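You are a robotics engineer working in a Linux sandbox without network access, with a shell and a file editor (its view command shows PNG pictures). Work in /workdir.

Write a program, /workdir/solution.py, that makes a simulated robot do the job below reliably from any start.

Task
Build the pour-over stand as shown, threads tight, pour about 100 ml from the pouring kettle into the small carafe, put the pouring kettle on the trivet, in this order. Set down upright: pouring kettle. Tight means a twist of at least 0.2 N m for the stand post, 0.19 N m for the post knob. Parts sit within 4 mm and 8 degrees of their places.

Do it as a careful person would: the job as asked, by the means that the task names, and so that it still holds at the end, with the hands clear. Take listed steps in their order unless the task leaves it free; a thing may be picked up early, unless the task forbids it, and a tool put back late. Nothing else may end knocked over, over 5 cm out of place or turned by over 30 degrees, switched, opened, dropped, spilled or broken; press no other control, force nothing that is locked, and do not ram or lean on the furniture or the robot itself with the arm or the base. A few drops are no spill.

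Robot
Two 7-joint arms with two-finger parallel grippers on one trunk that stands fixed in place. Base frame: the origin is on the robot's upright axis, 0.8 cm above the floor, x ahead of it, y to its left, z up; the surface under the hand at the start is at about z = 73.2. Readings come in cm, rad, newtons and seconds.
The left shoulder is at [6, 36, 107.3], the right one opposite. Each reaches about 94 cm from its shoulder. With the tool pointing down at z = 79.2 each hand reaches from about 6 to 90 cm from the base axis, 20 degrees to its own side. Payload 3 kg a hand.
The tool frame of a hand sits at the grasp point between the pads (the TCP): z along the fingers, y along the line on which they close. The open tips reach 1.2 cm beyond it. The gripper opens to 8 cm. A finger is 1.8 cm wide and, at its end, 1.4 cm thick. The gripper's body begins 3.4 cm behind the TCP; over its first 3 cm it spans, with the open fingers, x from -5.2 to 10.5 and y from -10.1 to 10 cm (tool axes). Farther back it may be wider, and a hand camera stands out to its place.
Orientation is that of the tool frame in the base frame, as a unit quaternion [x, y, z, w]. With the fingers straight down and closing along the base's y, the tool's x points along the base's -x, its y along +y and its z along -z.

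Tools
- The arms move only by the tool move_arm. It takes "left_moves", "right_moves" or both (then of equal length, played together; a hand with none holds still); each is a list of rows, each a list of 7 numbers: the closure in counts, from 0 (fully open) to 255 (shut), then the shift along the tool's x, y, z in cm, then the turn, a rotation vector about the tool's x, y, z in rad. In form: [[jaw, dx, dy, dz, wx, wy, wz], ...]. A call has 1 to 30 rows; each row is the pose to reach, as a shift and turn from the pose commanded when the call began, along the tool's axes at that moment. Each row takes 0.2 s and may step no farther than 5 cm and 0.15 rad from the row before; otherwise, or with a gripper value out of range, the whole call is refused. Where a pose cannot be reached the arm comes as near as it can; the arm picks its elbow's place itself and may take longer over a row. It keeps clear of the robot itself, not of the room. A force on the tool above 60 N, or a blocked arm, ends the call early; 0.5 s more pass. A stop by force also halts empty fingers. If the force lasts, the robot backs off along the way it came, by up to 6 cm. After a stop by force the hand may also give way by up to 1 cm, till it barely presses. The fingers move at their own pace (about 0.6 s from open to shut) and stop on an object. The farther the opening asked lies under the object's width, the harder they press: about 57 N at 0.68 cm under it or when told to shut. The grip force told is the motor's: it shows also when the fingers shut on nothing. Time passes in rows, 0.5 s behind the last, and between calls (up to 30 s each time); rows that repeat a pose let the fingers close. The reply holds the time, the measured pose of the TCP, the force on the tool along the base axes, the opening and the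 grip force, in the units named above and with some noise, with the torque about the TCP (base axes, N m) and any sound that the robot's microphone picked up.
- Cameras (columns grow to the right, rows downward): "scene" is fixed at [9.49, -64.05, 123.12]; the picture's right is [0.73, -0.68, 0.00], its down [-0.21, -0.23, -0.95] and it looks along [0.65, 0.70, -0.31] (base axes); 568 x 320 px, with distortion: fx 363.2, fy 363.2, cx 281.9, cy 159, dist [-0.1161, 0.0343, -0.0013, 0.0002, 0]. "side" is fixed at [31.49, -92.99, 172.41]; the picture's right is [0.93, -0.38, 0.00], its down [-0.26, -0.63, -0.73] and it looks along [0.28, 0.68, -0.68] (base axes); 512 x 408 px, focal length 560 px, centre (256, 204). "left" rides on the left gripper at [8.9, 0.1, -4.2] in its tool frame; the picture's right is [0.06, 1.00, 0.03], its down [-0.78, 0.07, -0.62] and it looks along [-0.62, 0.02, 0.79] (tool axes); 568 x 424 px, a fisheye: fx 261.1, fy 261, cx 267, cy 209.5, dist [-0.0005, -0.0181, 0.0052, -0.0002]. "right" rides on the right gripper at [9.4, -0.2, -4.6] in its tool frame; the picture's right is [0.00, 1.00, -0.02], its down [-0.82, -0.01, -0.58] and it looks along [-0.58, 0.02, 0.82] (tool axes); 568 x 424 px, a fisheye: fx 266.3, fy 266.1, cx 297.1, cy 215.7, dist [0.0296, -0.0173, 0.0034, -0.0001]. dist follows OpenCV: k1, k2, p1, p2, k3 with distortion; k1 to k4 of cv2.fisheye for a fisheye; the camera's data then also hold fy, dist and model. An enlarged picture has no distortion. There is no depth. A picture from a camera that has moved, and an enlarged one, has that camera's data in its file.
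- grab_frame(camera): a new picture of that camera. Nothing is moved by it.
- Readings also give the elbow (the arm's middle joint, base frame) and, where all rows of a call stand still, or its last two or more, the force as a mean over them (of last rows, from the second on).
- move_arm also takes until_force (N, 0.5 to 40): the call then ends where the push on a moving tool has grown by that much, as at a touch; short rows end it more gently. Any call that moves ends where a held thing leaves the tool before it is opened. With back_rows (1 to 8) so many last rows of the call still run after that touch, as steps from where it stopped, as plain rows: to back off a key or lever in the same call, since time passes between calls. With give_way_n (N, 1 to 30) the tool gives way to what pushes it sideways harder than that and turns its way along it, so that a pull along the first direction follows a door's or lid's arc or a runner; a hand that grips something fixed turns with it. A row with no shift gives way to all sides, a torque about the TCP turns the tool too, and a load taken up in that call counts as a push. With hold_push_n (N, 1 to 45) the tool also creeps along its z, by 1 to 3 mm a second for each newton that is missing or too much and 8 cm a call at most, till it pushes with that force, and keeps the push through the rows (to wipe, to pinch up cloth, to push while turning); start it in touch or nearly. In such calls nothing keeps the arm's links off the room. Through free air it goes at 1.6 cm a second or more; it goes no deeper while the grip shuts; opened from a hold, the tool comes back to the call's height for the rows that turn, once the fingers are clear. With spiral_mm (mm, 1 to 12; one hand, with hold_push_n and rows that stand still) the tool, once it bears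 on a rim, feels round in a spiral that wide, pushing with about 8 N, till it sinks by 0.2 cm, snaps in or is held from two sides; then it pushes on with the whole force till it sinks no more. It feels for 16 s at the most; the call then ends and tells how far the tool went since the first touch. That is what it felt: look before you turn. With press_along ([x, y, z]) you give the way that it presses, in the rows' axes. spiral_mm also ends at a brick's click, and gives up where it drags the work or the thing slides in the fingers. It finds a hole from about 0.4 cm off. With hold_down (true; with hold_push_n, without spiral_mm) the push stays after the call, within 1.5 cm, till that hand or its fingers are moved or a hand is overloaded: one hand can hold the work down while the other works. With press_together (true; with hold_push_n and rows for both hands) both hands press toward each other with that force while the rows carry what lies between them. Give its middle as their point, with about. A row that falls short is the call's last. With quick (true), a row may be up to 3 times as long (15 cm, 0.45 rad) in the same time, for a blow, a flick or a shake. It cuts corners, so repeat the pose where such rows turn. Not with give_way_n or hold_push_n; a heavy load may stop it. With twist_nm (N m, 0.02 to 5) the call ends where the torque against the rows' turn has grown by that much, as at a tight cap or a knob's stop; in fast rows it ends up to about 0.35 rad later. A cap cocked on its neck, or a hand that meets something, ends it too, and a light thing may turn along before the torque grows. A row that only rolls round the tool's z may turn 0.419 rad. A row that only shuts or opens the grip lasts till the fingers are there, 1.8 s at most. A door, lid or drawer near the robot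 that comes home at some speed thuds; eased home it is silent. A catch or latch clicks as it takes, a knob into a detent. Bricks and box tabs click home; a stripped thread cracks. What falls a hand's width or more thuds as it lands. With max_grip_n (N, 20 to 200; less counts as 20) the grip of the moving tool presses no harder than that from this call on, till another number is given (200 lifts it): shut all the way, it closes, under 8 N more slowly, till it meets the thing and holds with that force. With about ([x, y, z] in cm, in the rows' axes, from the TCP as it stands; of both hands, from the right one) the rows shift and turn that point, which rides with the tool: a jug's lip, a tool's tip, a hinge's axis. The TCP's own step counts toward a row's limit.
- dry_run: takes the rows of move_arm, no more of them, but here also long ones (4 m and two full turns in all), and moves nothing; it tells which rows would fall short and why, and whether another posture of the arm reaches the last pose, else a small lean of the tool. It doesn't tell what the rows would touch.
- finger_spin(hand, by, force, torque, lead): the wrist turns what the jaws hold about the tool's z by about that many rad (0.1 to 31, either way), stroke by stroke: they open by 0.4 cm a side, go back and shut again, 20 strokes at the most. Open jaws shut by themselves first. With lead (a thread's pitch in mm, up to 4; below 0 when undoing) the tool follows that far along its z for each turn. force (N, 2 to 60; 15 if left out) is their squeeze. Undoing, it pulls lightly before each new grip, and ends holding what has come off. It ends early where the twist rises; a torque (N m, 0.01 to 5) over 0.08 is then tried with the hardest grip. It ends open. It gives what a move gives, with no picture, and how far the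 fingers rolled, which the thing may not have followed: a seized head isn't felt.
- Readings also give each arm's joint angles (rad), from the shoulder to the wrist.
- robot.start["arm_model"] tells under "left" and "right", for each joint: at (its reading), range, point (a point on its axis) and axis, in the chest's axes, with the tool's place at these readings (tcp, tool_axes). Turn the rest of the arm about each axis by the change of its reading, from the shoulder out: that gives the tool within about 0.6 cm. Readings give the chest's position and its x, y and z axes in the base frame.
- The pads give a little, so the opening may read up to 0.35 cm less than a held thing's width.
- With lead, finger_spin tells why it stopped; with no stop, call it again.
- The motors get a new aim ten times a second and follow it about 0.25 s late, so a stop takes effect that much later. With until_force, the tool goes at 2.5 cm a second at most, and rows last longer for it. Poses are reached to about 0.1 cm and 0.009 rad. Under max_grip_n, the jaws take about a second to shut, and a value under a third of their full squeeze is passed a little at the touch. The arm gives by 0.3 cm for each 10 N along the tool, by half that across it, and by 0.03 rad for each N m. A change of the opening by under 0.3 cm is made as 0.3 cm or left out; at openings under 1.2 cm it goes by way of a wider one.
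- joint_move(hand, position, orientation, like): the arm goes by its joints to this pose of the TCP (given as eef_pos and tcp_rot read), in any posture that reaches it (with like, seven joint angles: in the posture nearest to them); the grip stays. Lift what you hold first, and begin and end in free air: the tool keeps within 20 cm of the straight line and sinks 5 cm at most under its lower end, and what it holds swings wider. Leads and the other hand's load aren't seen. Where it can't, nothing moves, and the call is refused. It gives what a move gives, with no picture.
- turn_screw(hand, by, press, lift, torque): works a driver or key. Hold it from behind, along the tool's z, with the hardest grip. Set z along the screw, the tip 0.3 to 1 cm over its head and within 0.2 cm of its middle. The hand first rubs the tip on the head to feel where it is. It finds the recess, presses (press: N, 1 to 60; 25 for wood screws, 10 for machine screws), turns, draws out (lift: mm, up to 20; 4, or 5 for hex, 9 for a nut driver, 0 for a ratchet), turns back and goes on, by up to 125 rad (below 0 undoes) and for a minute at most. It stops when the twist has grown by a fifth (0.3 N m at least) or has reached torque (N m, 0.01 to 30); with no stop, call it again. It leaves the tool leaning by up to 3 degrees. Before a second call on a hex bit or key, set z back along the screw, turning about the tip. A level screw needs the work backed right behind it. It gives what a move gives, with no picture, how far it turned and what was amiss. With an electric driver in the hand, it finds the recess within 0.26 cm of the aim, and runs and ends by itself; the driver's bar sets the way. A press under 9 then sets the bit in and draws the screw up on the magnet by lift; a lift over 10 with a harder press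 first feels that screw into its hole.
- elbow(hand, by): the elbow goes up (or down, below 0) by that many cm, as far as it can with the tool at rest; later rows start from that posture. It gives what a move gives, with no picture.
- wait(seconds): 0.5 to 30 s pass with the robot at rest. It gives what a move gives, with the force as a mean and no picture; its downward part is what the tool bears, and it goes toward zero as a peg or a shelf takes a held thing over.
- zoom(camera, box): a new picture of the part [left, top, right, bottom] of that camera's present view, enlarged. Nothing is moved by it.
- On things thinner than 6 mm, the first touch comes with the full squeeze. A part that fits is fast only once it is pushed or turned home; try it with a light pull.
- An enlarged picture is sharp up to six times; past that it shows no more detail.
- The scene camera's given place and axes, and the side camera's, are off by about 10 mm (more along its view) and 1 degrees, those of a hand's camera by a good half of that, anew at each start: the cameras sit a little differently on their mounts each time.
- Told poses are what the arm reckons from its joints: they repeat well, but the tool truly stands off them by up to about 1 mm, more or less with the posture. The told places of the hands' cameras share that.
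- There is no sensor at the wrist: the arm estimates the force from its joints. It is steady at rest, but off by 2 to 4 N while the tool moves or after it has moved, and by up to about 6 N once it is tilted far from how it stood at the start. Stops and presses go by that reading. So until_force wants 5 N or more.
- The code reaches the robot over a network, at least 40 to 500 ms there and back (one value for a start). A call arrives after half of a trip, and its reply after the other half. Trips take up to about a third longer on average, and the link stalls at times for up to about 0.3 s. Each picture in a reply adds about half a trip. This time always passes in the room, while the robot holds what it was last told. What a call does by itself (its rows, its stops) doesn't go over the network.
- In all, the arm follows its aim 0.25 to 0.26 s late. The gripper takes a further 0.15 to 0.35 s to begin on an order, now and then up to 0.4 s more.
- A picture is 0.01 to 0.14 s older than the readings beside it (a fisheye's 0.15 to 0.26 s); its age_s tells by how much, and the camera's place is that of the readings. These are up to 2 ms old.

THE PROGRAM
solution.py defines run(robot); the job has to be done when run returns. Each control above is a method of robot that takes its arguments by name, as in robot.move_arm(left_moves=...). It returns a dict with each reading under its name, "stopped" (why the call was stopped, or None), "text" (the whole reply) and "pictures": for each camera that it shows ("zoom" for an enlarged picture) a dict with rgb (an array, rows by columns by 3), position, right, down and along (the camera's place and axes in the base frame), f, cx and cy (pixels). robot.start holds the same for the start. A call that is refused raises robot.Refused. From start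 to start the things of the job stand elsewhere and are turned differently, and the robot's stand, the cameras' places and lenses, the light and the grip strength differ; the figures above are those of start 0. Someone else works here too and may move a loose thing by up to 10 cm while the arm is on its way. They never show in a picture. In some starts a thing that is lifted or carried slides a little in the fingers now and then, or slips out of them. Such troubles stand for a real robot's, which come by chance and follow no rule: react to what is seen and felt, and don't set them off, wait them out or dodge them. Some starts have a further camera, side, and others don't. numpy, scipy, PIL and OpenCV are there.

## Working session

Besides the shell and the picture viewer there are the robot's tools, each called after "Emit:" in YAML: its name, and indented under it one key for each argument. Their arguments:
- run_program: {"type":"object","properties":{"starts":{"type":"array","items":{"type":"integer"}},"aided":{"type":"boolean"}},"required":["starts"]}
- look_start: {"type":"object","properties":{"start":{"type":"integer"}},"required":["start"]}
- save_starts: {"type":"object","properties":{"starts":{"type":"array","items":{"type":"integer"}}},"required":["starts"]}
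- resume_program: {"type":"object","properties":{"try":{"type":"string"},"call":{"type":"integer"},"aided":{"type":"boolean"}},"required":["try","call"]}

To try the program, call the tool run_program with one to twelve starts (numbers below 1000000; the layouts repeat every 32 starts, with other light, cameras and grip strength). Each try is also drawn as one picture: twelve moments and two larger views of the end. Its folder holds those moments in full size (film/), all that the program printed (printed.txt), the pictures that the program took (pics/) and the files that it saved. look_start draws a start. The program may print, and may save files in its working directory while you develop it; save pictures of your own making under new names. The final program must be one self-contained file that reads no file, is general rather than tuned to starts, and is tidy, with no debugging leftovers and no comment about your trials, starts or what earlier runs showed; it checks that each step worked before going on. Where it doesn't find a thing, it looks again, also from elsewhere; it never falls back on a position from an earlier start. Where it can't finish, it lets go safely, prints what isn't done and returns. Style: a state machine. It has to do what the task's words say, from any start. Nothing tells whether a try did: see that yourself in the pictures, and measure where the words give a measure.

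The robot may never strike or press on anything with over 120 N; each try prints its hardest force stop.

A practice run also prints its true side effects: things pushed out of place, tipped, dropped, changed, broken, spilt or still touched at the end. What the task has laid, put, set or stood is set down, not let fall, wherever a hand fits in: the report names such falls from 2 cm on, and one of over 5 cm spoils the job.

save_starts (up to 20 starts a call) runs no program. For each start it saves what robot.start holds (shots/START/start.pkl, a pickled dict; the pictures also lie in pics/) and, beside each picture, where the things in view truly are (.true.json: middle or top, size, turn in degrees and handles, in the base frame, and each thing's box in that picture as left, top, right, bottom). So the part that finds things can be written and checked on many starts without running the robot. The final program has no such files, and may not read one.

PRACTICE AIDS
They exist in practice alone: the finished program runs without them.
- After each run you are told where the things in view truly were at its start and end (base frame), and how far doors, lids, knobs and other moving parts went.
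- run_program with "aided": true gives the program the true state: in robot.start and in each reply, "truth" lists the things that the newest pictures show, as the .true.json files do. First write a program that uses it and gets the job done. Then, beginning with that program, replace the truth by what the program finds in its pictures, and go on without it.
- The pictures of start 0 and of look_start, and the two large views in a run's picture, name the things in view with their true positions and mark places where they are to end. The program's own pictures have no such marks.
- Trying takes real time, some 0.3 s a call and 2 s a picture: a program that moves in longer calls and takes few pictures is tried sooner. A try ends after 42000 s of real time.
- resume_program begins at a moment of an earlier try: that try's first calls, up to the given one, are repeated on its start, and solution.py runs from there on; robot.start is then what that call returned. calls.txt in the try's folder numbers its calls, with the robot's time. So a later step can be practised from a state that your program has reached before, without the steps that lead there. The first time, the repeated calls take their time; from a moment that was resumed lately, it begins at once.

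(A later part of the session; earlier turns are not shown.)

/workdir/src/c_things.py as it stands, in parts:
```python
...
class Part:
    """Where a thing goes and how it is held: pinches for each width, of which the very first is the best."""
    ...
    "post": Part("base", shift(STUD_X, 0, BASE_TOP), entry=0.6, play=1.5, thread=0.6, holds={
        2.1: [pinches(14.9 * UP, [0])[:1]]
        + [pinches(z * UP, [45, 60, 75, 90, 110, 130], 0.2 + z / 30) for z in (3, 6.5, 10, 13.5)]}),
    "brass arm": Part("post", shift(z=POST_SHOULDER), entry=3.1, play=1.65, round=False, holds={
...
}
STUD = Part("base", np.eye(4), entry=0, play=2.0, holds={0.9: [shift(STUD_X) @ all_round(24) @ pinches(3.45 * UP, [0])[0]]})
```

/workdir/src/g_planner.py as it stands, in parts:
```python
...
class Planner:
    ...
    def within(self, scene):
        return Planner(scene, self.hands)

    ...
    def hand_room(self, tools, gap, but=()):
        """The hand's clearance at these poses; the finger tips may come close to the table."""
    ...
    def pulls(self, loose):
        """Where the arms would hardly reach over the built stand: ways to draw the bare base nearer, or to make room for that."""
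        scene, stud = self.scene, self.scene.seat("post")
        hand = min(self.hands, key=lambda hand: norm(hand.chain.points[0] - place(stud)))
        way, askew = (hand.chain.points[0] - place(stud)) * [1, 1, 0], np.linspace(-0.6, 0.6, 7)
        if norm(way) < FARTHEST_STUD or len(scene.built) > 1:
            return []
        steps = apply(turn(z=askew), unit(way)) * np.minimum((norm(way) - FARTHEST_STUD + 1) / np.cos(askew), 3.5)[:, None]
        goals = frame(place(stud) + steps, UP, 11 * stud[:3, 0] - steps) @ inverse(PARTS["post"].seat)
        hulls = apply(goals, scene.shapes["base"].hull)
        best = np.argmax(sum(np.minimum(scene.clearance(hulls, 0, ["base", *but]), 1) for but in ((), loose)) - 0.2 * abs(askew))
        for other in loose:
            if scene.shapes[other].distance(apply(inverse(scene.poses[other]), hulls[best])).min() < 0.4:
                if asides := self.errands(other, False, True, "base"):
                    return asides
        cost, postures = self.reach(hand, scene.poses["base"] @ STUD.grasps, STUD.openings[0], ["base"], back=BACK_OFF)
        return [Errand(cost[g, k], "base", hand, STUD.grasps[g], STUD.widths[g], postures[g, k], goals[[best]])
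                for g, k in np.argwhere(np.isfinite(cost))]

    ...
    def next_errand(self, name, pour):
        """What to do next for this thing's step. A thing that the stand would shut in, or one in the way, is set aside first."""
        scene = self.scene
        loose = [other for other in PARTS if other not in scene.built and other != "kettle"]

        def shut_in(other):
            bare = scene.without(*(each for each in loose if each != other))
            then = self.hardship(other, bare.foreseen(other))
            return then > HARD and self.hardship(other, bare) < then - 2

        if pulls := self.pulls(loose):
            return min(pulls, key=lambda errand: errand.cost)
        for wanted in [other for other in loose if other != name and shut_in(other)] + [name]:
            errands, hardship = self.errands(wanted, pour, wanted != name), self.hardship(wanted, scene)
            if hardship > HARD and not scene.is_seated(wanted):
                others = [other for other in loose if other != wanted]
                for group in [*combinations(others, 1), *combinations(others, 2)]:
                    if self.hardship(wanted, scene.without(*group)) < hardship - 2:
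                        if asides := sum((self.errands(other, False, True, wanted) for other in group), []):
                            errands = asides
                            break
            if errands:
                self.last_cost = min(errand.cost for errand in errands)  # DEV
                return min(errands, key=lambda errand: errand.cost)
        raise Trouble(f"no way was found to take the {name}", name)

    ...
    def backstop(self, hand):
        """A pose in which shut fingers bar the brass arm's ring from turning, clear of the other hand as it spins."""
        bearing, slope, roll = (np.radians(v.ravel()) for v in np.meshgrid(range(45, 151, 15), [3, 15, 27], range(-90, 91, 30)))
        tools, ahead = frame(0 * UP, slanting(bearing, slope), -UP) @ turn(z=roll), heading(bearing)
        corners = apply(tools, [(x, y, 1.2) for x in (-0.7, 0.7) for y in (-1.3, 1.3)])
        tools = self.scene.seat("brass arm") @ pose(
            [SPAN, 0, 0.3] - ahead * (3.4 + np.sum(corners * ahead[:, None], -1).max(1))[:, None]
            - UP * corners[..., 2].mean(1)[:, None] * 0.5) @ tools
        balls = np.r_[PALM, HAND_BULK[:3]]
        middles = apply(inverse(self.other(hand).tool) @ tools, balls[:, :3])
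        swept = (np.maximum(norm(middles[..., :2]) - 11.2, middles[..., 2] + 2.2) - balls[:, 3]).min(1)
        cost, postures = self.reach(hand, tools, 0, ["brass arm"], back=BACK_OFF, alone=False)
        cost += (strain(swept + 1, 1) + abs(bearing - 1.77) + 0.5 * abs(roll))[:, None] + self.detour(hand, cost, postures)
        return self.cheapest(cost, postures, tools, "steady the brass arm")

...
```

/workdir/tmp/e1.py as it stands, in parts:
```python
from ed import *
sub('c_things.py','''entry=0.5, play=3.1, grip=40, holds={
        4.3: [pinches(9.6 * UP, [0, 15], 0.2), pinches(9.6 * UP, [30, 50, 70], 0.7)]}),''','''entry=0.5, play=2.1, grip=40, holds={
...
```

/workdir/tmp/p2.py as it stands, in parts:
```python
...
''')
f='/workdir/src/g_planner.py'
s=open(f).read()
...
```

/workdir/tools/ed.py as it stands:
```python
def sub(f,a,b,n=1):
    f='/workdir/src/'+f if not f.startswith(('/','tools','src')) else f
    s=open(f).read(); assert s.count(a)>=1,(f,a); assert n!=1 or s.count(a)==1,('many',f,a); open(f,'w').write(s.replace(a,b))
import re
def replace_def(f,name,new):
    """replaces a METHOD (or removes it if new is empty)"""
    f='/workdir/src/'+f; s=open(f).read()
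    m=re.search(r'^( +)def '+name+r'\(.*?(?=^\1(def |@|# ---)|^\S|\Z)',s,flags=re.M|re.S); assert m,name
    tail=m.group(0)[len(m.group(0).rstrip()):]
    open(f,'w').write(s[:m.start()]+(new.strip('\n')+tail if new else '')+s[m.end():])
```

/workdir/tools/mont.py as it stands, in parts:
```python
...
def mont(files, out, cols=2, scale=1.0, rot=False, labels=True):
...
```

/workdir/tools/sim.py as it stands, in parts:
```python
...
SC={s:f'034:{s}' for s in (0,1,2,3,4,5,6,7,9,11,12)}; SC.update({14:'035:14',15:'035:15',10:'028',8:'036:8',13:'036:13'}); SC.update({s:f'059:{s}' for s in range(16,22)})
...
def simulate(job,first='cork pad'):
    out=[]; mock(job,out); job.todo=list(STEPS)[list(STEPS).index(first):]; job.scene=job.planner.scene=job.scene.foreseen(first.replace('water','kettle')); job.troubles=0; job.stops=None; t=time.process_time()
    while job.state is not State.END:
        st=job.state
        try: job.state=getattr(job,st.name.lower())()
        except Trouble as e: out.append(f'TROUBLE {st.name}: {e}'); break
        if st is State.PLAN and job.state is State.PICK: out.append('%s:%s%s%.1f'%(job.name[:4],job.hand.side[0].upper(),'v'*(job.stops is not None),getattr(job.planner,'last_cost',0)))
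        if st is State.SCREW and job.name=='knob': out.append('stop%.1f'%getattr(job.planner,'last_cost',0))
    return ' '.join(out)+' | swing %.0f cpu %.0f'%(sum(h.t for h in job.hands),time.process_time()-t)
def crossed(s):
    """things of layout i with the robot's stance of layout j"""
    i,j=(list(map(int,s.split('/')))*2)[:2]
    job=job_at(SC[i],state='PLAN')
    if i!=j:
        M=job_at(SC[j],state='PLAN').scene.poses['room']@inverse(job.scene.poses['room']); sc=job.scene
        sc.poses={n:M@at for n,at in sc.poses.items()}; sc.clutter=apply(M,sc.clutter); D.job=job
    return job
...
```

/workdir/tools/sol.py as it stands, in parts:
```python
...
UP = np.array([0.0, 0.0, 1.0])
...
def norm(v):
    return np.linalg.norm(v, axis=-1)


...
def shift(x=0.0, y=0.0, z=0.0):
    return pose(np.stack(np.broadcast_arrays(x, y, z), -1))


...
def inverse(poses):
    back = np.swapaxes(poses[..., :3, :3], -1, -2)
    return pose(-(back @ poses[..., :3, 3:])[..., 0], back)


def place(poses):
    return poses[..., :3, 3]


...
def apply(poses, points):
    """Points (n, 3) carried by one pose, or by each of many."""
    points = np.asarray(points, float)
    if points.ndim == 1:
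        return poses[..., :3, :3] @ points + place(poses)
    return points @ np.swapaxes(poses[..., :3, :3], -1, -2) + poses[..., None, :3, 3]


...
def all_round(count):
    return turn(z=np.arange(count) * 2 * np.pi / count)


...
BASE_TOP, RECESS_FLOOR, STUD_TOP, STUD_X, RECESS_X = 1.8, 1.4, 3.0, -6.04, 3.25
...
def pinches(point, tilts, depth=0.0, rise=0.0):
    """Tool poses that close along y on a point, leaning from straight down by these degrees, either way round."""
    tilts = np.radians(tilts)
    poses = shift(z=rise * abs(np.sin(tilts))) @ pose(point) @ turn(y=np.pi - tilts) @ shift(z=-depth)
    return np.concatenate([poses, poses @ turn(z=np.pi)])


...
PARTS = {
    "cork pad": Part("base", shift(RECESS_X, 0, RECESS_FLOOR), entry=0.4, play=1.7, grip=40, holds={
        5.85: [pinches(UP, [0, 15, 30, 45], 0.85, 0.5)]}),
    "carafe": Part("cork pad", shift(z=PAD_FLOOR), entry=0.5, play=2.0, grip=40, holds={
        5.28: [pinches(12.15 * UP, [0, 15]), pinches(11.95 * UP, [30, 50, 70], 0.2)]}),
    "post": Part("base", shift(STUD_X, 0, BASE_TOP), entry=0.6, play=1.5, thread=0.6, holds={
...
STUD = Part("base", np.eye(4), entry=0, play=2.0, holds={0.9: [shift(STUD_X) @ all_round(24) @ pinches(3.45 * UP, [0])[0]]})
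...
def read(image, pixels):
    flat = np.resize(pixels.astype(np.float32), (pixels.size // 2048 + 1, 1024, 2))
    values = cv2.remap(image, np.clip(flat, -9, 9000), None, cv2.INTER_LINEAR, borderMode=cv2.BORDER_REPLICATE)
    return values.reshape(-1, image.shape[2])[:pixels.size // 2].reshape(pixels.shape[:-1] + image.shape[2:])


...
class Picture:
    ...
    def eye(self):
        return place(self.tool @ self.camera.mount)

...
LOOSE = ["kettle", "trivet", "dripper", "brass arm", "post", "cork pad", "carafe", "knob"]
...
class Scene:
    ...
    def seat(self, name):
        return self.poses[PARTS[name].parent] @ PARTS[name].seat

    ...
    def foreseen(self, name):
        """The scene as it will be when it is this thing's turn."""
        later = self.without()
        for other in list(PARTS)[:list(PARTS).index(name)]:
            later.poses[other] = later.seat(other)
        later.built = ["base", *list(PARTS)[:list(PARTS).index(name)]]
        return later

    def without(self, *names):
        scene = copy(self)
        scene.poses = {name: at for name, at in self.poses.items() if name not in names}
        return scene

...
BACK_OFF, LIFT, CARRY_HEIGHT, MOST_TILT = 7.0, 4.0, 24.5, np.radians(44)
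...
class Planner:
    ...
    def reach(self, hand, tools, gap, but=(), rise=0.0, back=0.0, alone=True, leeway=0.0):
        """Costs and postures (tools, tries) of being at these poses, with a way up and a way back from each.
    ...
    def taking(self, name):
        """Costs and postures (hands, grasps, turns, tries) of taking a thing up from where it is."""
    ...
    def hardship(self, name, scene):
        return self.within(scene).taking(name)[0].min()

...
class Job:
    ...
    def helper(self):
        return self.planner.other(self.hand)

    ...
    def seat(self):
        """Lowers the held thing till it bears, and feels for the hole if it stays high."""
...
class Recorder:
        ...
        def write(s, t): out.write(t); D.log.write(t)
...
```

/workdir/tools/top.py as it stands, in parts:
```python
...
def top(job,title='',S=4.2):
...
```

```bash
cd /workdir && PYTHONPATH=tools python - <<'EOF'
from ed import *
sub('g_planner.py',"""        bearing, slope, roll = (np.radians(v.ravel()) for v in np.meshgrid(range(45, 151, 15), [3, 15, 27], range(-90, 91, 30)))
""","""        angles = np.meshgrid([52, 60, 68, *range(75, 151, 15)], [3, 15, 27], [-15, 15, *range(-90, 91, 30)])
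        bearing, slope, roll = np.radians(angles).reshape(3, -1)
""")
sub('g_planner.py',"""        swept = (np.maximum(norm(middles[..., :2]) - 11.2, middles[..., 2] + 2.2) - balls[:, 3]).min(1)
""","""        swept = np.min([np.maximum(norm(middles[..., :2]) - radius, middles[..., 2] - depth) - balls[:, 3]
                        for radius, depth in ((11.2, -2.2), (4.8, 1.7))], (0, 2))
""")
s=open('tools/sim.py').read()
s=s.replace("out.append('stop%.1f'%getattr(job.planner,'last_cost',0))","T=inverse(job.scene.seat('brass arm'))@job.helper.tool; out.append('stop%.1f@%.0f/%.0f/%.0f'%(job.planner.last_cost,*np.degrees([np.arctan2(T[1,2],T[0,2]),-np.arcsin(T[2,2]),np.arcsin(T[2,1])])))")
open('tools/sim.py','w').write(s)
EOF
python tools/build.py dev; cd tools; timeout 570 python sim.py knob 0 1 2 3 5 6 7 8 9 10 11 12 13 14 15 17 18 19 21 20 0/20 0/9 0/8 0/21 0/16 20/9 20/8 1/8 1/20 8/19 14/19 | cut -c1-150
```

```text
2140 lines
0 knob:L2.2 stop2.6@135/27/0 drip:L1.7 kett:R3.2 view3.2 | swing 55 cpu 5
1 knob:L2.2 stop2.3@105/3/-0 drip:L1.7 kett:R3.2 view3.2 | swing 64 cpu 4
2 knob:L2.2 stop3.2@150/27/0 drip:L1.7 kett:R3.7 view3.7 | swing 57 cpu 5
3 knob:L2.2 stop2.7@135/27/-0 drip:L1.8 kett:L3.6 view3.6 | swing 62 cpu 5
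5 knob:L2.2 stop2.7@135/27/0 drip:L1.8 kett:R3.3 view3.3 | swing 67 cpu 5
6 knob:L6.3 stop2.9@150/27/-0 drip:L1.7 kett:R7.6 view7.6 | swing 60 cpu 5
7 knob:Lv9.5 knob:L2.1 stop2.6@135/27/-0 drip:L1.8 kett:R3.9 view3.9 | swing 80 cpu 9
8 knob:R2.1 stop4.7@105/3/-15 drip:R2.1 kett:R3.3 view3.3 | swing 67 cpu 7
9 knob:R2.1 stop5.0@105/3/-30 drip:R2.0 kett:R6.0 view6.0 | swing 70 cpu 6
10 knob:L2.2 stop2.7@135/27/-0 drip:L1.8 kett:R3.2 view3.2 | swing 66 cpu 5
11 TROUBLE PLAN: no way was found to take the knob | swing 0 cpu 0
12 drip:Lv6.5 knob:Lv7.7 knob:L2.2 stop3.0@150/27/-0 drip:L1.7 kett:R3.6 view3.6 | swing 74 cpu 11
13 drip:Lv6.8 drip:Lv6.4 knob:Lv10.0 knob:L2.2 stop3.0@135/27/-0 drip:L1.7 kett:Rv7.9 kett:R3.2 view3.2 | swing 119 cpu 16
14 knob:L2.5 stop3.4@150/27/0 drip:L1.7 kett:R3.7 view3.7 | swing 61 cpu 4
15 knob:L2.3 stop3.0@150/27/-0 drip:L1.7 kett:R3.2 view3.2 | swing 57 cpu 3
17 knob:L2.3 stop2.7@135/27/0 drip:L1.7 kett:Rv7.9 kett:R3.6 view3.6 | swing 67 cpu 7
18 knob:L2.2 stop2.7@135/27/-0 drip:L1.7 kett:R3.9 view3.9 | swing 67 cpu 4
19 knob:Lv9.6 knob:L2.2 stop3.1@150/27/-0 drip:L1.7 kett:R4.3 view4.3 | swing 83 cpu 9
21 knob:Lv8.7 knob:R2.4 stop5.0@105/3/-60 drip:R1.6 kett:R3.2 view3.2 | swing 87 cpu 10
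20 knob:R2.1 stop9.6@60/3/-30 drip:R1.7 kett:R3.1 view3.1 | swing 67 cpu 8
0/20 knob:R2.1 stop9.7@60/3/-30 drip:R2.7 kett:R3.2 view3.2 | swing 72 cpu 8
0/9 knob:R2.1 stop9.3@60/3/-30 drip:R2.1 kett:R3.2 view3.2 | swing 64 cpu 7
0/8 knob:R2.1 stop10.6@52/3/-30 drip:R2.0 kett:R3.2 view3.2 | swing 64 cpu 6
0/21 knob:R2.2 stop7.2@60/3/-30 drip:L1.9 kett:R3.2 view3.2 | swing 58 cpu 5
0/16 knob:R2.5 stop7.3@60/3/-30 drip:L1.9 kett:R3.2 view3.2 | swing 55 cpu 5
20/9 knob:R2.1 stop9.2@60/3/-30 drip:R1.7 kett:R3.2 view3.2 | swing 58 cpu 8
20/8 knob:R2.1 stop10.6@52/3/-30 drip:R1.7 kett:R3.2 view3.2 | swing 59 cpu 7
1/8 knob:R2.1 stop6.5@68/3/-30 drip:R2.8 kett:R3.4 view3.4 | swing 69 cpu 10
1/20 knob:R2.2 stop6.0@68/3/-30 drip:R5.0 kett:R3.3 view3.3 | swing 68 cpu 9
8/19 knob:L2.3 stop2.8@120/27/-13 drip:L1.7 kett:Rv8.0 kett:L3.2 view3.2 | swing 67 cpu 7
14/19 knob:L2.1 stop3.0@150/27/0 drip:L1.7 kett:R5.2 view5.2 | swing 59 cpu 4
```

```bash
cd /workdir && PYTHONPATH=tools python - <<'EOF'
from ed import *
sub('g_planner.py',"*range(75, 151, 15)","*range(75, 136, 15)")
EOF
python tools/build.py dev; cd tools; cat > tops.py <<'EOF'
from top import *
ims=[]
for s in sys.argv[1:]:
    job=crossed(s); ims.append(top(job,s))
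mont(ims,'/workdir/tmp/a.png',3,1.0)
EOF
python tops.py 7/4 13/19 2/19 19 4 7; cat > far.py <<'EOF'
from sim import *
for s in sys.argv[1:] or map(str,sorted(SC)):
    job=crossed(s); sc=job.scene
    print(s,' '.join('%s %.0f'%(n[:4],min(norm((h.chain.points[0]-apply(sc.poses[n],[-8.3,0,5] if n=='kettle' else sc.shapes[n].middle))[:2]) for h in job.hands)) for n in LOOSE))
EOF
python far.py; python far.py 7/4 13/19 2/19
```

```text
2140 lines
0 kett 61 triv 67 drip 79 bras 63 post 57 cork 61 cara 67 knob 55
1 kett 67 triv 72 drip 84 bras 66 post 66 cork 62 cara 68 knob 55
2 kett 68 triv 58 drip 79 bras 65 post 56 cork 76 cara 67 knob 57
3 kett 77 triv 67 drip 70 bras 61 post 47 cork 59 cara 62 knob 49
4 kett 74 triv 60 drip 82 bras 67 post 72 cork 66 cara 65 knob 77
5 kett 70 triv 60 drip 66 bras 58 post 79 cork 56 cara 56 knob 54
6 kett 79 triv 61 drip 82 bras 67 post 68 cork 61 cara 79 knob 69
7 kett 73 triv 63 drip 67 bras 60 post 63 cork 50 cara 54 knob 64
8 kett 63 triv 50 drip 84 bras 56 post 71 cork 64 cara 68 knob 66
9 kett 64 triv 52 drip 89 bras 56 post 70 cork 64 cara 72 knob 60
10 kett 63 triv 69 drip 66 bras 56 post 46 cork 50 cara 71 knob 64
11 kett 61 triv 66 drip 67 bras 47 post 55 cork 56 cara 66 knob 78
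12 kett 61 triv 54 drip 72 bras 60 post 52 cork 77 cara 60 knob 80
13 kett 86 triv 63 drip 86 bras 66 post 63 cork 74 cara 67 knob 87
14 kett 71 triv 59 drip 80 bras 66 post 62 cork 61 cara 75 knob 57
15 kett 60 triv 61 drip 81 bras 65 post 69 cork 64 cara 87 knob 64
16 kett 78 triv 61 drip 83 bras 67 post 66 cork 65 cara 75 knob 58
17 kett 82 triv 70 drip 74 bras 52 post 46 cork 51 cara 57 knob 45
18 kett 75 triv 62 drip 75 bras 58 post 74 cork 59 cara 54 knob 51
19 kett 75 triv 71 drip 78 bras 62 post 71 cork 59 cara 68 knob 72
20 kett 50 triv 53 drip 84 bras 70 post 73 cork 87 cara 71 knob 55
21 kett 68 triv 57 drip 69 bras 64 post 58 cork 67 cara 89 knob 79
7/4 kett 66 triv 61 drip 80 bras 65 post 78 cork 59 cara 67 knob 73
13/19 kett 100 triv 71 drip 84 bras 61 post 62 cork 73 cara 66 knob 86
2/19 kett 86 triv 75 drip 78 bras 62 post 57 cork 76 cara 67 knob 56
```

View /workdir/tmp/a.png

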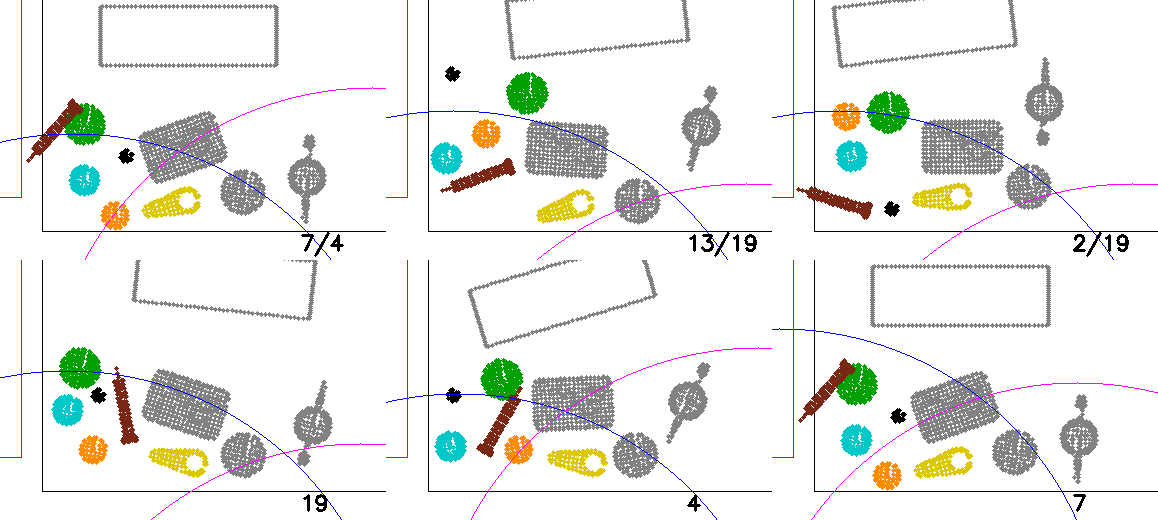

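```bash
cd /workdir/tools; cat > t1.py <<'EOF'
from sim import *
job=crossed('7/4'); p=job.planner; sc=job.scene
for lab,s in (('now',sc),('at post',sc.foreseen('post')),('no drip',sc.foreseen('post').without('dripper')),('bare',sc.foreseen('post').without('dripper','knob','brass arm'))):
    print(lab,p.hardship('post',s),p.hardship('dripper',s) if 'dripper' in s.poses else '')
job=crossed('2/19'); p=job.planner; job.scene=p.scene=sc=job.scene.foreseen('kettle')
c,q=p.taking('kettle'); print(c.min((2,3)).round(1))
g=PARTS['kettle'].grasps
for h in job.hands: print(norm(apply(sc.poses['kettle']@g,[0,0,-21])-h.chain.points[0]).round())
EOF
python t1.py; python sim.py 7
```

```text
now inf 1.4631631866789743
at post inf 0.8908433198775634
no drip inf 
bare inf 
[[inf inf inf inf inf inf inf inf inf inf inf inf inf inf inf inf inf inf inf inf inf inf inf inf inf inf inf inf inf inf inf inf inf inf inf inf inf inf inf inf inf inf inf inf inf inf]
 [inf inf inf inf inf inf inf inf inf inf inf inf inf inf inf inf inf inf inf inf inf inf inf inf inf inf inf inf inf inf inf inf inf inf inf inf inf inf inf inf inf inf inf inf inf inf]]
[ 94.  95.  94.  95.  77.  75.  77.  75.  90.  91.  90.  91.  79.  74.  79.  74.  89.  89.  83.  83.  88.  80.  88.  80.  86.  74.  86.  74.  93. 100.  87.  93. 100.  87.  93. 100.  87.  93. 100.
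  87.  93.  96.  92.  93.  96.  92.]
[ 86.  84.  86.  84.  95.  95.  95.  95.  86.  82.  86.  82.  92.  91.  92.  91.  89.  89.  92.  92.  92.  79.  92.  79.  92.  82.  92.  82.  99. 106.  92.  99. 106.  92.  99. 103.  96.  99. 103.
  96.  99. 105.  93.  99. 105.  93.]
7 cork:L2.0 cara:L1.6 drip:Lv6.9 post:Lv24.3 post:Lv11.6 post:L1.9 bras:R2.8 knob:Lv10.6 knob:L2.1 stop2.6@135/27/-0 drip:R1.7 kett:R3.9 view3.9 | swing 171 cpu 41
```

```bash
cd /workdir && PYTHONPATH=tools python - <<'EOF'
from ed import *
sub('g_planner.py',"for wanted in [other for other in loose if other != name and shut_in(other)] + [name]:","for wanted in [other for other in [*loose, \"kettle\"] if other != name and shut_in(other)] + [name]:")
EOF
python tools/build.py dev; cd tools; timeout 570 python sim.py 2/19 13 17 6 16 13/6 13/17 13/16 17/19 3/19 6/19 16/19 16/4 5/4 5/16 7/8 7/19 7/20 7/0 15/4 21/4 9/16 12/4 20/4 4/16 2/4 18/4 11/16 8/16 6/16 10/4 14/16| sed 's/| swing.*//'
```

```text
2140 lines
2/19 kett:Lv10.0 cara:Lv6.4 cork:L4.7 cara:L1.6 post:Lv21.0 post:Lv9.3 post:L1.6 bras:L1.9 knob:L2.1 stop2.8@135/27/-0 drip:L1.7 kett:R3.3 view3.3 
13 cork:L3.0 cara:L2.0 post:Lv8.7 post:L1.7 bras:L1.7 drip:Lv6.7 knob:Lv10.0 knob:L2.2 stop3.0@135/27/-0 drip:L1.7 kett:Rv7.9 kett:R3.2 view3.2 
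17 cork:L1.9 cara:L1.6 post:Lv8.1 post:L1.6 bras:L1.6 knob:L2.2 stop2.7@135/27/0 drip:L1.7 kett:Rv7.9 kett:R3.6 view3.6 
6 cork:R2.2 cara:L2.3 post:Lv15.3 post:Rv8.4 post:L1.7 bras:L1.9 knob:L6.2 stop3.1@135/27/-0 drip:L1.7 kett:R7.6 view7.6 
16 base:Rv0.0 cork:R2.1 cara:L2.6 post:Lv9.2 post:R1.8 bras:R2.0 knob:Lv8.0 knob:R2.5 stop5.6@68/3/-30 drip:L1.7 kett:R5.1 view5.1 
13/6 cork:L2.8 cara:L2.0 post:Lv8.7 post:L1.7 bras:L1.7 TROUBLE PLAN: no way was found to take the knob 
13/17 cork:L2.2 cara:L1.7 post:Lv8.7 post:L1.7 bras:L1.7 knob:L2.8 stop2.7@105/3/0 drip:L1.7 kett:Rv8.6 kett:R3.6 view3.6 
13/16 base:Rv0.0 cork:Lv8.1 cork:R1.8 cara:L2.5 post:Lv9.0 post:R2.0 bras:R1.8 TROUBLE PLAN: no way was found to take the knob 
17/19 cork:L1.9 cara:L1.7 post:Lv8.1 post:L1.6 bras:L1.7 knob:L2.1 stop2.8@135/27/0 drip:L1.7 kett:Rv7.9 kett:R4.3 view4.3 
3/19 cork:L4.0 cara:L1.6 post:Lv19.4 post:Rv11.5 post:L1.6 bras:L1.7 knob:L2.1 stop3.0@135/27/-0 drip:L1.7 kett:L3.6 view3.6 
6/19 cork:L1.9 cara:L1.9 post:Lv15.3 post:Lv8.3 post:L1.6 bras:L1.7 knob:L6.0 stop3.1@135/27/-0 drip:L1.7 TROUBLE PLAN: no way was found to take the kettle 
16/19 cork:L2.2 cara:L1.8 post:Lv8.7 post:L1.7 bras:L1.7 knob:L5.1 stop2.9@120/27/-13 drip:L1.7 TROUBLE PLAN: no way was found to take the kettle 
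16/4 cork:R2.3 cara:L2.1 post:Lv8.9 post:L1.8 bras:L1.9 knob:L5.5 stop3.1@135/27/0 drip:L1.7 kett:R3.3 view3.3 
5/4 cork:R2.4 cara:L2.2 TROUBLE PLAN: no way was found to take the post 
5/16 base:Rv0.0 cork:R2.1 cara:R2.5 TROUBLE PLAN: no way was found to take the post 
7/8 cork:R2.1 cara:R1.6 TROUBLE PLAN: no way was found to take the post 
7/19 cork:L2.1 cara:L1.6 TROUBLE PLAN: no way was found to take the post 
7/20 cork:R2.1 cara:R1.7 TROUBLE PLAN: no way was found to take the post 
7/0 cork:R2.1 cara:R2.0 TROUBLE PLAN: no way was found to take the post 
15/4 base:Lv0.0 cork:L2.3 cara:L4.0 post:Lv14.7 post:L1.8 bras:L2.0 knob:L2.4 stop3.4@135/27/0 drip:L1.7 kett:R3.2 view3.2 
21/4 cork:L2.3 cara:L2.9 post:Lv8.2 post:L1.8 bras:L2.1 knob:Lv8.4 knob:L2.5 stop3.3@135/27/0 drip:L1.8 kett:R3.2 view3.2 
9/16 cork:R2.1 cara:R2.4 TROUBLE PLAN: no way was found to take the post 
12/4 drip:Lv7.1 cork:L5.3 cara:L1.9 post:Lv12.2 post:L2.0 bras:L2.0 knob:Lv9.2 knob:L2.8 stop3.2@135/27/0 drip:L1.7 kett:R3.6 view3.6 
20/4 TROUBLE PLAN: no way was found to take the cork pad 
4/16 base:Rv0.0 cork:R1.8 cara:R2.3 drip:Rv7.2 post:Lv8.9 post:R1.8 bras:R1.9 knob:Lv7.7 knob:R2.4 stop5.6@68/3/-30 drip:R1.7 kett:R3.6 view3.6 
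2/4 cara:Lv6.3 drip:Lv6.4 cork:L2.5 cara:R1.6 post:Lv20.3 post:Lv8.7 post:L2.0 bras:L2.2 knob:L2.8 stop3.7@135/27/-0 drip:L1.7 kett:R3.7 view3.7 
18/4 cork:L2.8 cara:L2.1 post:Lv8.7 post:L1.8 bras:L2.7 knob:L2.4 stop2.9@135/27/0 drip:L1.8 kett:R3.2 view3.2 
11/16 base:Rv0.0 cork:R2.8 cara:L2.6 post:Lv13.7 post:R1.8 bras:R1.9 TROUBLE PLAN: no way was found to take the knob 
8/16 cork:R2.2 cara:R2.0 TROUBLE PLAN: no way was found to take the post 
6/16 base:Rv0.0 cork:R1.8 cara:L3.0 post:Lv15.4 post:Rv8.3 post:R1.8 bras:R2.1 knob:R3.0 stop5.6@68/3/-30 drip:L1.7 kett:Rv7.8 kett:R3.1 view3.1 
10/4 cork:R1.8 cara:L2.3 post:Lv10.5 post:L2.0 bras:L2.0 knob:L2.8 stop3.1@135/27/0 drip:L1.8 kett:R3.1 view3.1 
14/16 cork:R1.8 cara:L2.4 TROUBLE PLAN: no way was found to take the post 
```

```bash
cd /workdir; cd tools; python tops.py 5/4 5/16 7/19 7/0 9/16 8/16 14/16 11/16 16/19; python far.py 5/4 5/16 7/19 7/0 9/16 8/16 14/16 11/16 16/19 13/6
```

```text
5/4 kett 68 triv 60 drip 74 bras 64 post 88 cork 64 cara 65 knob 63
5/16 kett 73 triv 61 drip 76 bras 65 post 89 cork 67 cara 64 knob 64
7/19 kett 88 triv 72 drip 75 bras 61 post 72 cork 54 cara 61 knob 68
7/0 kett 69 triv 60 drip 74 bras 65 post 71 cork 56 cara 61 knob 70
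9/16 kett 73 triv 61 drip 86 bras 65 post 69 cork 65 cara 69 knob 57
8/16 kett 73 triv 60 drip 85 bras 65 post 74 cork 66 cara 62 knob 59
14/16 kett 75 triv 61 drip 83 bras 66 post 65 cork 65 cara 78 knob 61
11/16 kett 58 triv 61 drip 82 bras 62 post 67 cork 71 cara 78 knob 89
16/19 kett 94 triv 69 drip 76 bras 63 post 60 cork 57 cara 70 knob 54
13/6 kett 81 triv 59 drip 87 bras 65 post 64 cork 75 cara 68 knob 88
```

View /workdir/tmp/a.png

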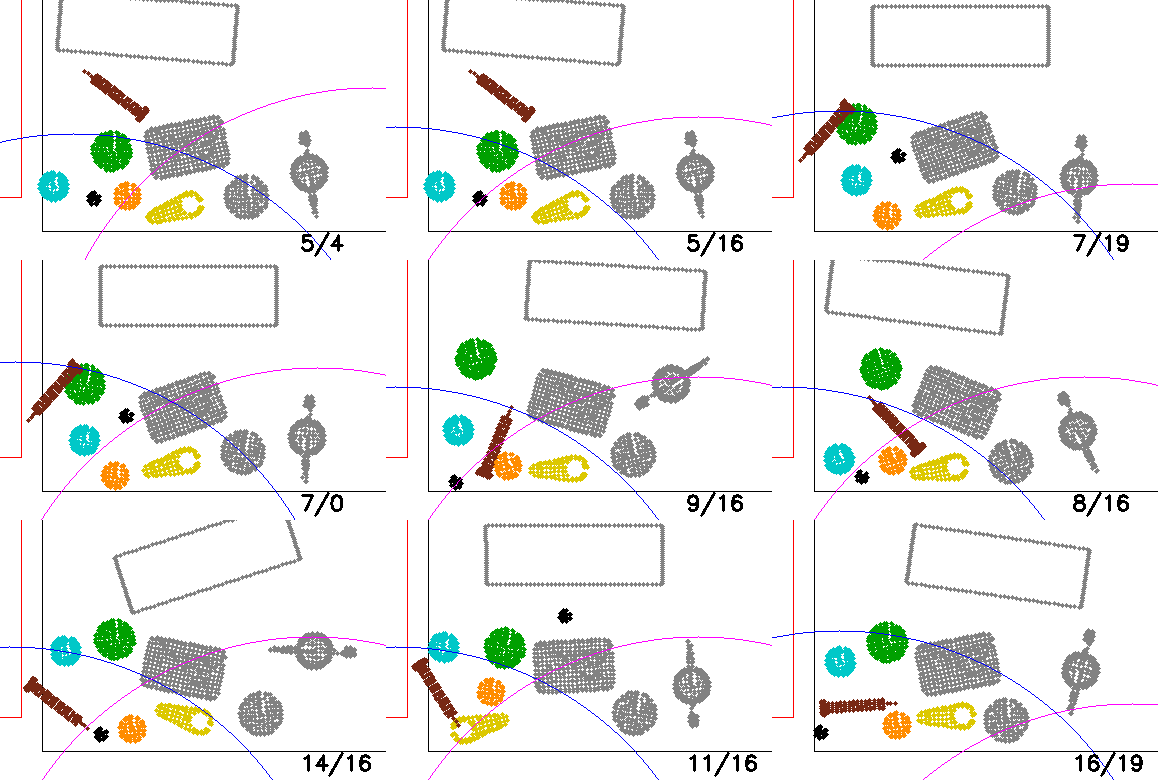

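```bash
cd /workdir/tools; cat > t1.py <<'EOF'
from sim import *
for s in ('9/16','8/16','14/16','16','13/16','4/16','16/4','6'):
    job=crossed(s); p=job.planner; sc=job.scene; stud=place(sc.seat('post'))
    print(s,[round(float(norm((h.chain.points[0]-stud)[:2])),1) for h in job.hands],[p.reach(h, sc.poses["base"] @ STUD.grasps, STUD.openings[0], ["base"], back=BACK_OFF)[0].min().round(1) for h in job.hands],
      [[round(float(p.reach(h, sc.poses["base"] @ shift(STUD_X) @ all_round(24) @ pinches(3.45 * UP, [t])[0], STUD.openings[0], ["base"], back=BACK_OFF)[0].min()),1) for h in job.hands] for t in (10,20,30)])
EOF
python t1.py
```

```text
9/16 [83.6, 81.5] [np.float64(inf), np.float64(inf)] [[inf, 1.2], [1.2, 0.9], [2.5, 2.5]]
8/16 [84.3, 82.2] [np.float64(inf), np.float64(inf)] [[inf, 1.6], [2.5, 1.0], [2.8, 2.4]]
14/16 [81.8, 80.2] [np.float64(inf), np.float64(inf)] [[2.8, 1.1], [2.5, 1.0], [inf, 2.5]]
16 [80.8, 78.8] [np.float64(inf), np.float64(1.4)] [[1.7, 0.9], [2.6, 1.0], [inf, 2.5]]
13/16 [80.4, 79.6] [np.float64(inf), np.float64(2.8)] [[1.0, 1.0], [1.0, 1.0], [2.5, 2.5]]
4/16 [81.8, 79.6] [np.float64(inf), np.float64(2.8)] [[2.8, 1.0], [2.3, 0.9], [inf, 2.5]]
16/4 [77.0, 80.7] [np.float64(1.1), np.float64(inf)] [[1.0, 1.1], [1.2, 1.0], [2.6, 2.5]]
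6 [76.5, 81.4] [np.float64(1.0), np.float64(inf)] [[0.9, 1.3], [1.1, 1.0], [2.8, 2.5]]
```

```bash
cd /workdir && PYTHONPATH=tools python - <<'EOF'
from ed import *
sub('c_things.py',"""STUD = Part("base", np.eye(4), entry=0, play=2.0, holds={0.9: [shift(STUD_X) @ all_round(24) @ pinches(3.45 * UP, [0])[0]]})""",
"""STUD = Part("base", np.eye(4), entry=0, play=2.0, holds={
    0.9: [shift(STUD_X) @ all_round(24) @ grasp for grasp in pinches(3.45 * UP, [0, 13, -13], 0, 0.6)[:3]]})""")
sub('g_planner.py',"np.cos(askew), 3.5)","np.cos(askew), 4.4)")
EOF
python tools/build.py dev; cd tools; cat > t1.py <<'EOF'
from sim import *
for s in ('7','7/0','7/19','7/20'):
    job=crossed(s); p=job.planner; sc=job.scene.foreseen('post').without('dripper','knob','brass arm'); p=p.within(sc)
    part=PARTS['post']; poses=sc.poses['post']@all_round(24)
    tools=(poses@part.grasps[:,None]).reshape(-1,4,4)
    r=p.hand_room(tools,part.openings.max(),['post']); r2=p.hand_room(tools@shift(z=-BACK_OFF),part.openings.max(),['post'])
    c=p.taking('post')[0].min(3).reshape(2,-1)
    print(s,'post in room',apply(inverse(sc.poses['room'])@sc.poses['post'],[[0,0,0],[0,0,17.9]]).round(1).tolist())
    for i in np.argsort(-r)[:7]:
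        T=inverse(sc.poses['room'])@tools[i]
        print('   g',i//24,'room %.2f %.2f'%(r[i],r2[i]),'dir',T[:3,2].round(2),'x',T[:3,0].round(1),'dist',[round(float(norm(apply(tools[i],[0,0,-21])-h.chain.points[0]))) for h in job.hands],c[:,i].round(1))
EOF
python t1.py;python sim.py 9/16 8/16 14/16 16| sed 's/| swing.*//'
```

```text
2141 lines
7 post in room [[29.9, -8.3, 1.6], [16.5, 3.6, 0.7]]
   g 12 room 1.87 3.28 dir [-0.45  0.4  -0.8 ] x [-0.6  0.5  0.6] dist [81, 102] [inf inf]
   g 11 room 1.64 3.01 dir [-0.22  0.2  -0.96] x [-0.7  0.6  0.3] dist [75, 100] [8.1 inf]
   g 5 room 1.37 3.01 dir [-0.22  0.2  -0.96] x [ 0.7 -0.6 -0.3] dist [75, 100] [8.8 inf]
   g 24 room 0.64 3.45 dir [-0.45  0.4  -0.8 ] x [-0.6  0.5  0.6] dist [78, 101] [inf inf]
   g 10 room 0.21 0.04 dir [ 0.04 -0.03 -1.  ] x [-0.7  0.7 -0. ] dist [68, 98] [inf inf]
   g 4 room 0.21 0.04 dir [ 0.04 -0.03 -1.  ] x [ 0.7 -0.7  0. ] dist [68, 98] [inf inf]
   g 4 room -0.18 -2.85 dir [-0.14 -0.22 -0.96] x [ 0.7 -0.7  0. ] dist [71, 103] [inf inf]
7/0 post in room [[29.9, -8.3, 1.6], [16.5, 3.6, 0.7]]
   g 12 room 1.87 3.28 dir [-0.45  0.4  -0.8 ] x [-0.6  0.5  0.6] dist [88, 101] [inf inf]
   g 11 room 1.64 3.01 dir [-0.22  0.2  -0.96] x [-0.7  0.6  0.3] dist [82, 99] [inf inf]
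   g 5 room 1.37 3.01 dir [-0.22  0.2  -0.96] x [ 0.7 -0.6 -0.3] dist [82, 99] [inf inf]
   g 24 room 0.64 3.45 dir [-0.45  0.4  -0.8 ] x [-0.6  0.5  0.6] dist [85, 100] [inf inf]
   g 4 room 0.21 0.04 dir [ 0.04 -0.03 -1.  ] x [ 0.7 -0.7  0. ] dist [76, 97] [inf inf]
   g 10 room 0.21 0.04 dir [ 0.04 -0.03 -1.  ] x [-0.7  0.7 -0. ] dist [76, 97] [inf inf]
   g 4 room -0.18 -2.85 dir [-0.14 -0.22 -0.96] x [ 0.7 -0.7  0. ] dist [79, 102] [inf inf]
7/19 post in room [[29.9, -8.3, 1.6], [16.5, 3.6, 0.7]]
   g 12 room 1.87 3.28 dir [-0.45  0.4  -0.8 ] x [-0.6  0.5  0.6] dist [88, 121] [inf inf]
   g 11 room 1.64 3.01 dir [-0.22  0.2  -0.96] x [-0.7  0.6  0.3] dist [82, 119] [inf inf]
   g 5 room 1.37 3.01 dir [-0.22  0.2  -0.96] x [ 0.7 -0.6 -0.3] dist [82, 119] [inf inf]
   g 24 room 0.64 3.45 dir [-0.45  0.4  -0.8 ] x [-0.6  0.5  0.6] dist [85, 120] [inf inf]
   g 10 room 0.21 0.04 dir [ 0.04 -0.03 -1.  ] x [-0.7  0.7 -0. ] dist [77, 117] [inf inf]
   g 4 room 0.21 0.04 dir [ 0.04 -0.03 -1.  ] x [ 0.7 -0.7  0. ] dist [77, 117] [inf inf]
   g 4 room -0.18 -2.85 dir [-0.14 -0.22 -0.96] x [ 0.7 -0.7  0. ] dist [81, 123] [inf inf]
7/20 post in room [[29.9, -8.3, 1.6], [16.5, 3.6, 0.7]]
   g 12 room 1.87 3.28 dir [-0.45  0.4  -0.8 ] x [-0.6  0.5  0.6] dist [100, 96] [inf inf]
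   g 11 room 1.64 3.01 dir [-0.22  0.2  -0.96] x [-0.7  0.6  0.3] dist [94, 94] [inf inf]
   g 5 room 1.37 3.01 dir [-0.22  0.2  -0.96] x [ 0.7 -0.6 -0.3] dist [94, 94] [inf inf]
   g 24 room 0.64 3.45 dir [-0.45  0.4  -0.8 ] x [-0.6  0.5  0.6] dist [98, 95] [inf inf]
   g 10 room 0.21 0.04 dir [ 0.04 -0.03 -1.  ] x [-0.7  0.7 -0. ] dist [88, 92] [inf inf]
   g 4 room 0.21 0.04 dir [ 0.04 -0.03 -1.  ] x [ 0.7 -0.7  0. ] dist [88, 92] [inf inf]
   g 4 room -0.18 -2.85 dir [-0.14 -0.22 -0.96] x [ 0.7 -0.7  0. ] dist [92, 98] [inf inf]
9/16 base:Rv0.0 cork:R2.1 cara:R2.4 post:Lv8.7 post:R1.8 bras:R1.9 knob:R2.8 stop5.1@105/3/-60 drip:L1.8 kett:Rv8.0 kett:L3.3 view3.3 
8/16 base:Rv0.0 base:Rv0.0 cork:R2.2 cara:R2.1 post:Lv11.7 post:R1.8 bras:R1.8 knob:R2.4 stop5.1@105/3/-60 drip:L1.7 kett:R6.3 view6.3 
14/16 base:Rv0.0 cork:R1.7 cara:L2.5 post:Lv13.5 post:R1.8 bras:R2.3 knob:R2.4 stop5.0@105/3/-60 drip:L1.7 kett:R3.5 view3.5 
16 base:Rv0.0 cork:R2.1 cara:L2.6 post:Lv9.2 post:R1.8 bras:R2.0 knob:Lv8.0 knob:R2.5 stop5.6@68/3/-30 drip:L1.7 kett:R5.1 view5.1 
```

```bash
cd /workdir && PYTHONPATH=tools python - <<'EOF'
from ed import *
sub('c_things.py',"""        2.1: [pinches(14.9 * UP, [0])[:1]]
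""","""        2.1: [pinches(14.9 * UP, [0])[:1], pinches(2.4 * UP, [85], 0.3)]
""")
EOF
python tools/build.py dev; cd tools; timeout 570 python sim.py 7/0 7/19 0 1 2 3 4 5 7 8 9 10 11 12 14 15 18 19 20 21| sed 's/| swing.*//'
```

```text
2141 lines
7/0 cork:R2.1 cara:R2.0 TROUBLE PLAN: no way was found to take the post 
7/19 cork:L2.1 cara:L1.6 TROUBLE PLAN: no way was found to take the post 
0 cork:R2.5 cara:R2.0 post:Rv8.1 post:R1.6 bras:L1.7 knob:L2.1 stop2.6@135/27/0 drip:L1.7 kett:R3.2 view3.2 
1 cork:L2.4 cara:L2.4 post:Lv8.4 post:L1.6 bras:L1.7 knob:L2.1 stop2.4@105/3/-0 drip:L1.7 kett:R3.2 view3.2 
2 cara:Lv6.3 cork:L5.3 cara:R1.6 post:Rv20.4 post:Rv8.0 post:R1.7 bras:L2.0 knob:L2.1 stop3.5@135/27/0 drip:L1.7 kett:R3.7 view3.7 
3 cork:L4.0 cara:L1.6 post:Lv18.6 post:Lv10.4 post:L1.6 bras:L1.7 knob:L2.1 stop2.7@135/27/-0 drip:L1.8 kett:L3.6 view3.6 
4 base:Lv0.0 cork:R2.4 cara:L2.0 drip:Lv6.4 post:Lv9.1 post:L1.8 bras:L1.9 knob:L2.6 stop3.0@135/27/0 drip:L1.7 kett:R3.2 view3.2 
5 cork:L2.1 cara:L2.1 drip:Rv6.7 post:Lv11.3 post:L1.7 bras:L1.7 knob:L2.1 stop2.9@135/27/0 drip:R1.8 kett:R3.3 view3.3 
7 cork:L2.0 cara:L1.6 drip:Lv6.9 post:Lv24.3 post:Lv11.6 post:L1.9 bras:R2.8 knob:Lv10.6 knob:L2.1 stop2.6@135/27/-0 drip:R1.7 kett:R3.9 view3.9 
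8 cork:R2.2 cara:R1.6 post:Rv11.6 post:R1.7 bras:R1.6 knob:R2.1 stop4.5@105/3/-15 drip:R2.1 kett:R3.3 view3.3 
9 cork:R2.0 cara:R1.9 post:Rv8.2 post:R1.6 bras:R1.6 knob:R2.1 stop5.0@105/3/-30 drip:R1.9 kett:R6.0 view6.0 
10 cork:L1.8 cara:L1.5 post:Lv10.5 post:L1.7 bras:L1.7 knob:L2.1 stop2.7@135/27/-0 drip:L1.8 kett:R3.2 view3.2 
11 knob:Lv7.7 cork:L2.4 cara:L1.8 post:Lv13.9 post:L1.6 bras:L1.7 knob:L2.1 stop2.7@135/27/-0 drip:L1.8 kett:R3.2 view3.2 
12 cork:L3.6 cara:R1.7 post:Lv11.8 post:R1.6 bras:R1.7 drip:Lv6.5 knob:Lv7.7 knob:L2.1 stop3.3@135/27/-0 drip:L1.7 kett:R3.6 view3.6 
14 cork:R1.8 cara:L2.0 post:Lv13.5 post:L1.9 bras:L2.0 knob:L2.5 stop3.5@105/3/0 drip:L1.7 kett:R3.7 view3.7 
15 cork:L2.4 cara:L3.0 post:Lv14.5 post:L1.7 bras:L1.7 knob:L2.2 stop3.3@105/3/-0 drip:L1.7 kett:R3.2 view3.2 
18 cork:L2.7 cara:L1.6 post:Lv8.6 post:L1.6 bras:L2.5 knob:L2.1 stop2.7@135/27/-0 drip:L1.7 kett:R3.9 view3.9 
19 cork:L2.1 cara:L1.6 post:Lv8.9 post:L1.7 bras:L1.7 knob:Lv9.5 knob:L2.2 stop3.1@120/3/-0 drip:L1.7 kett:R4.3 view4.3 
20 cork:R3.7 cara:R1.9 post:Lv8.1 post:R1.6 bras:R3.0 knob:R2.1 stop9.6@60/3/-30 drip:R1.7 kett:R3.1 view3.1 
21 cork:R1.8 cara:L3.1 post:Lv8.2 post:R1.8 bras:R1.9 knob:Lv8.6 knob:R2.4 stop5.0@105/3/-60 drip:R1.7 kett:R3.2 view3.2 
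```

```bash
cd /workdir && PYTHONPATH=tools python - <<'EOF'
from ed import *
sub('c_things.py',"""[pinches(14.9 * UP, [0])[:1], pinches(2.4 * UP, [85], 0.3)]
""","""[pinches(14.9 * UP, [0])[:1]]
""")
EOF
python tools/build.py dev; cp -r src tmp/src_059; df -h /workdir | tail -1
```

```text
2141 lines
/dev/vda        252G   16G   66G  20% /
```

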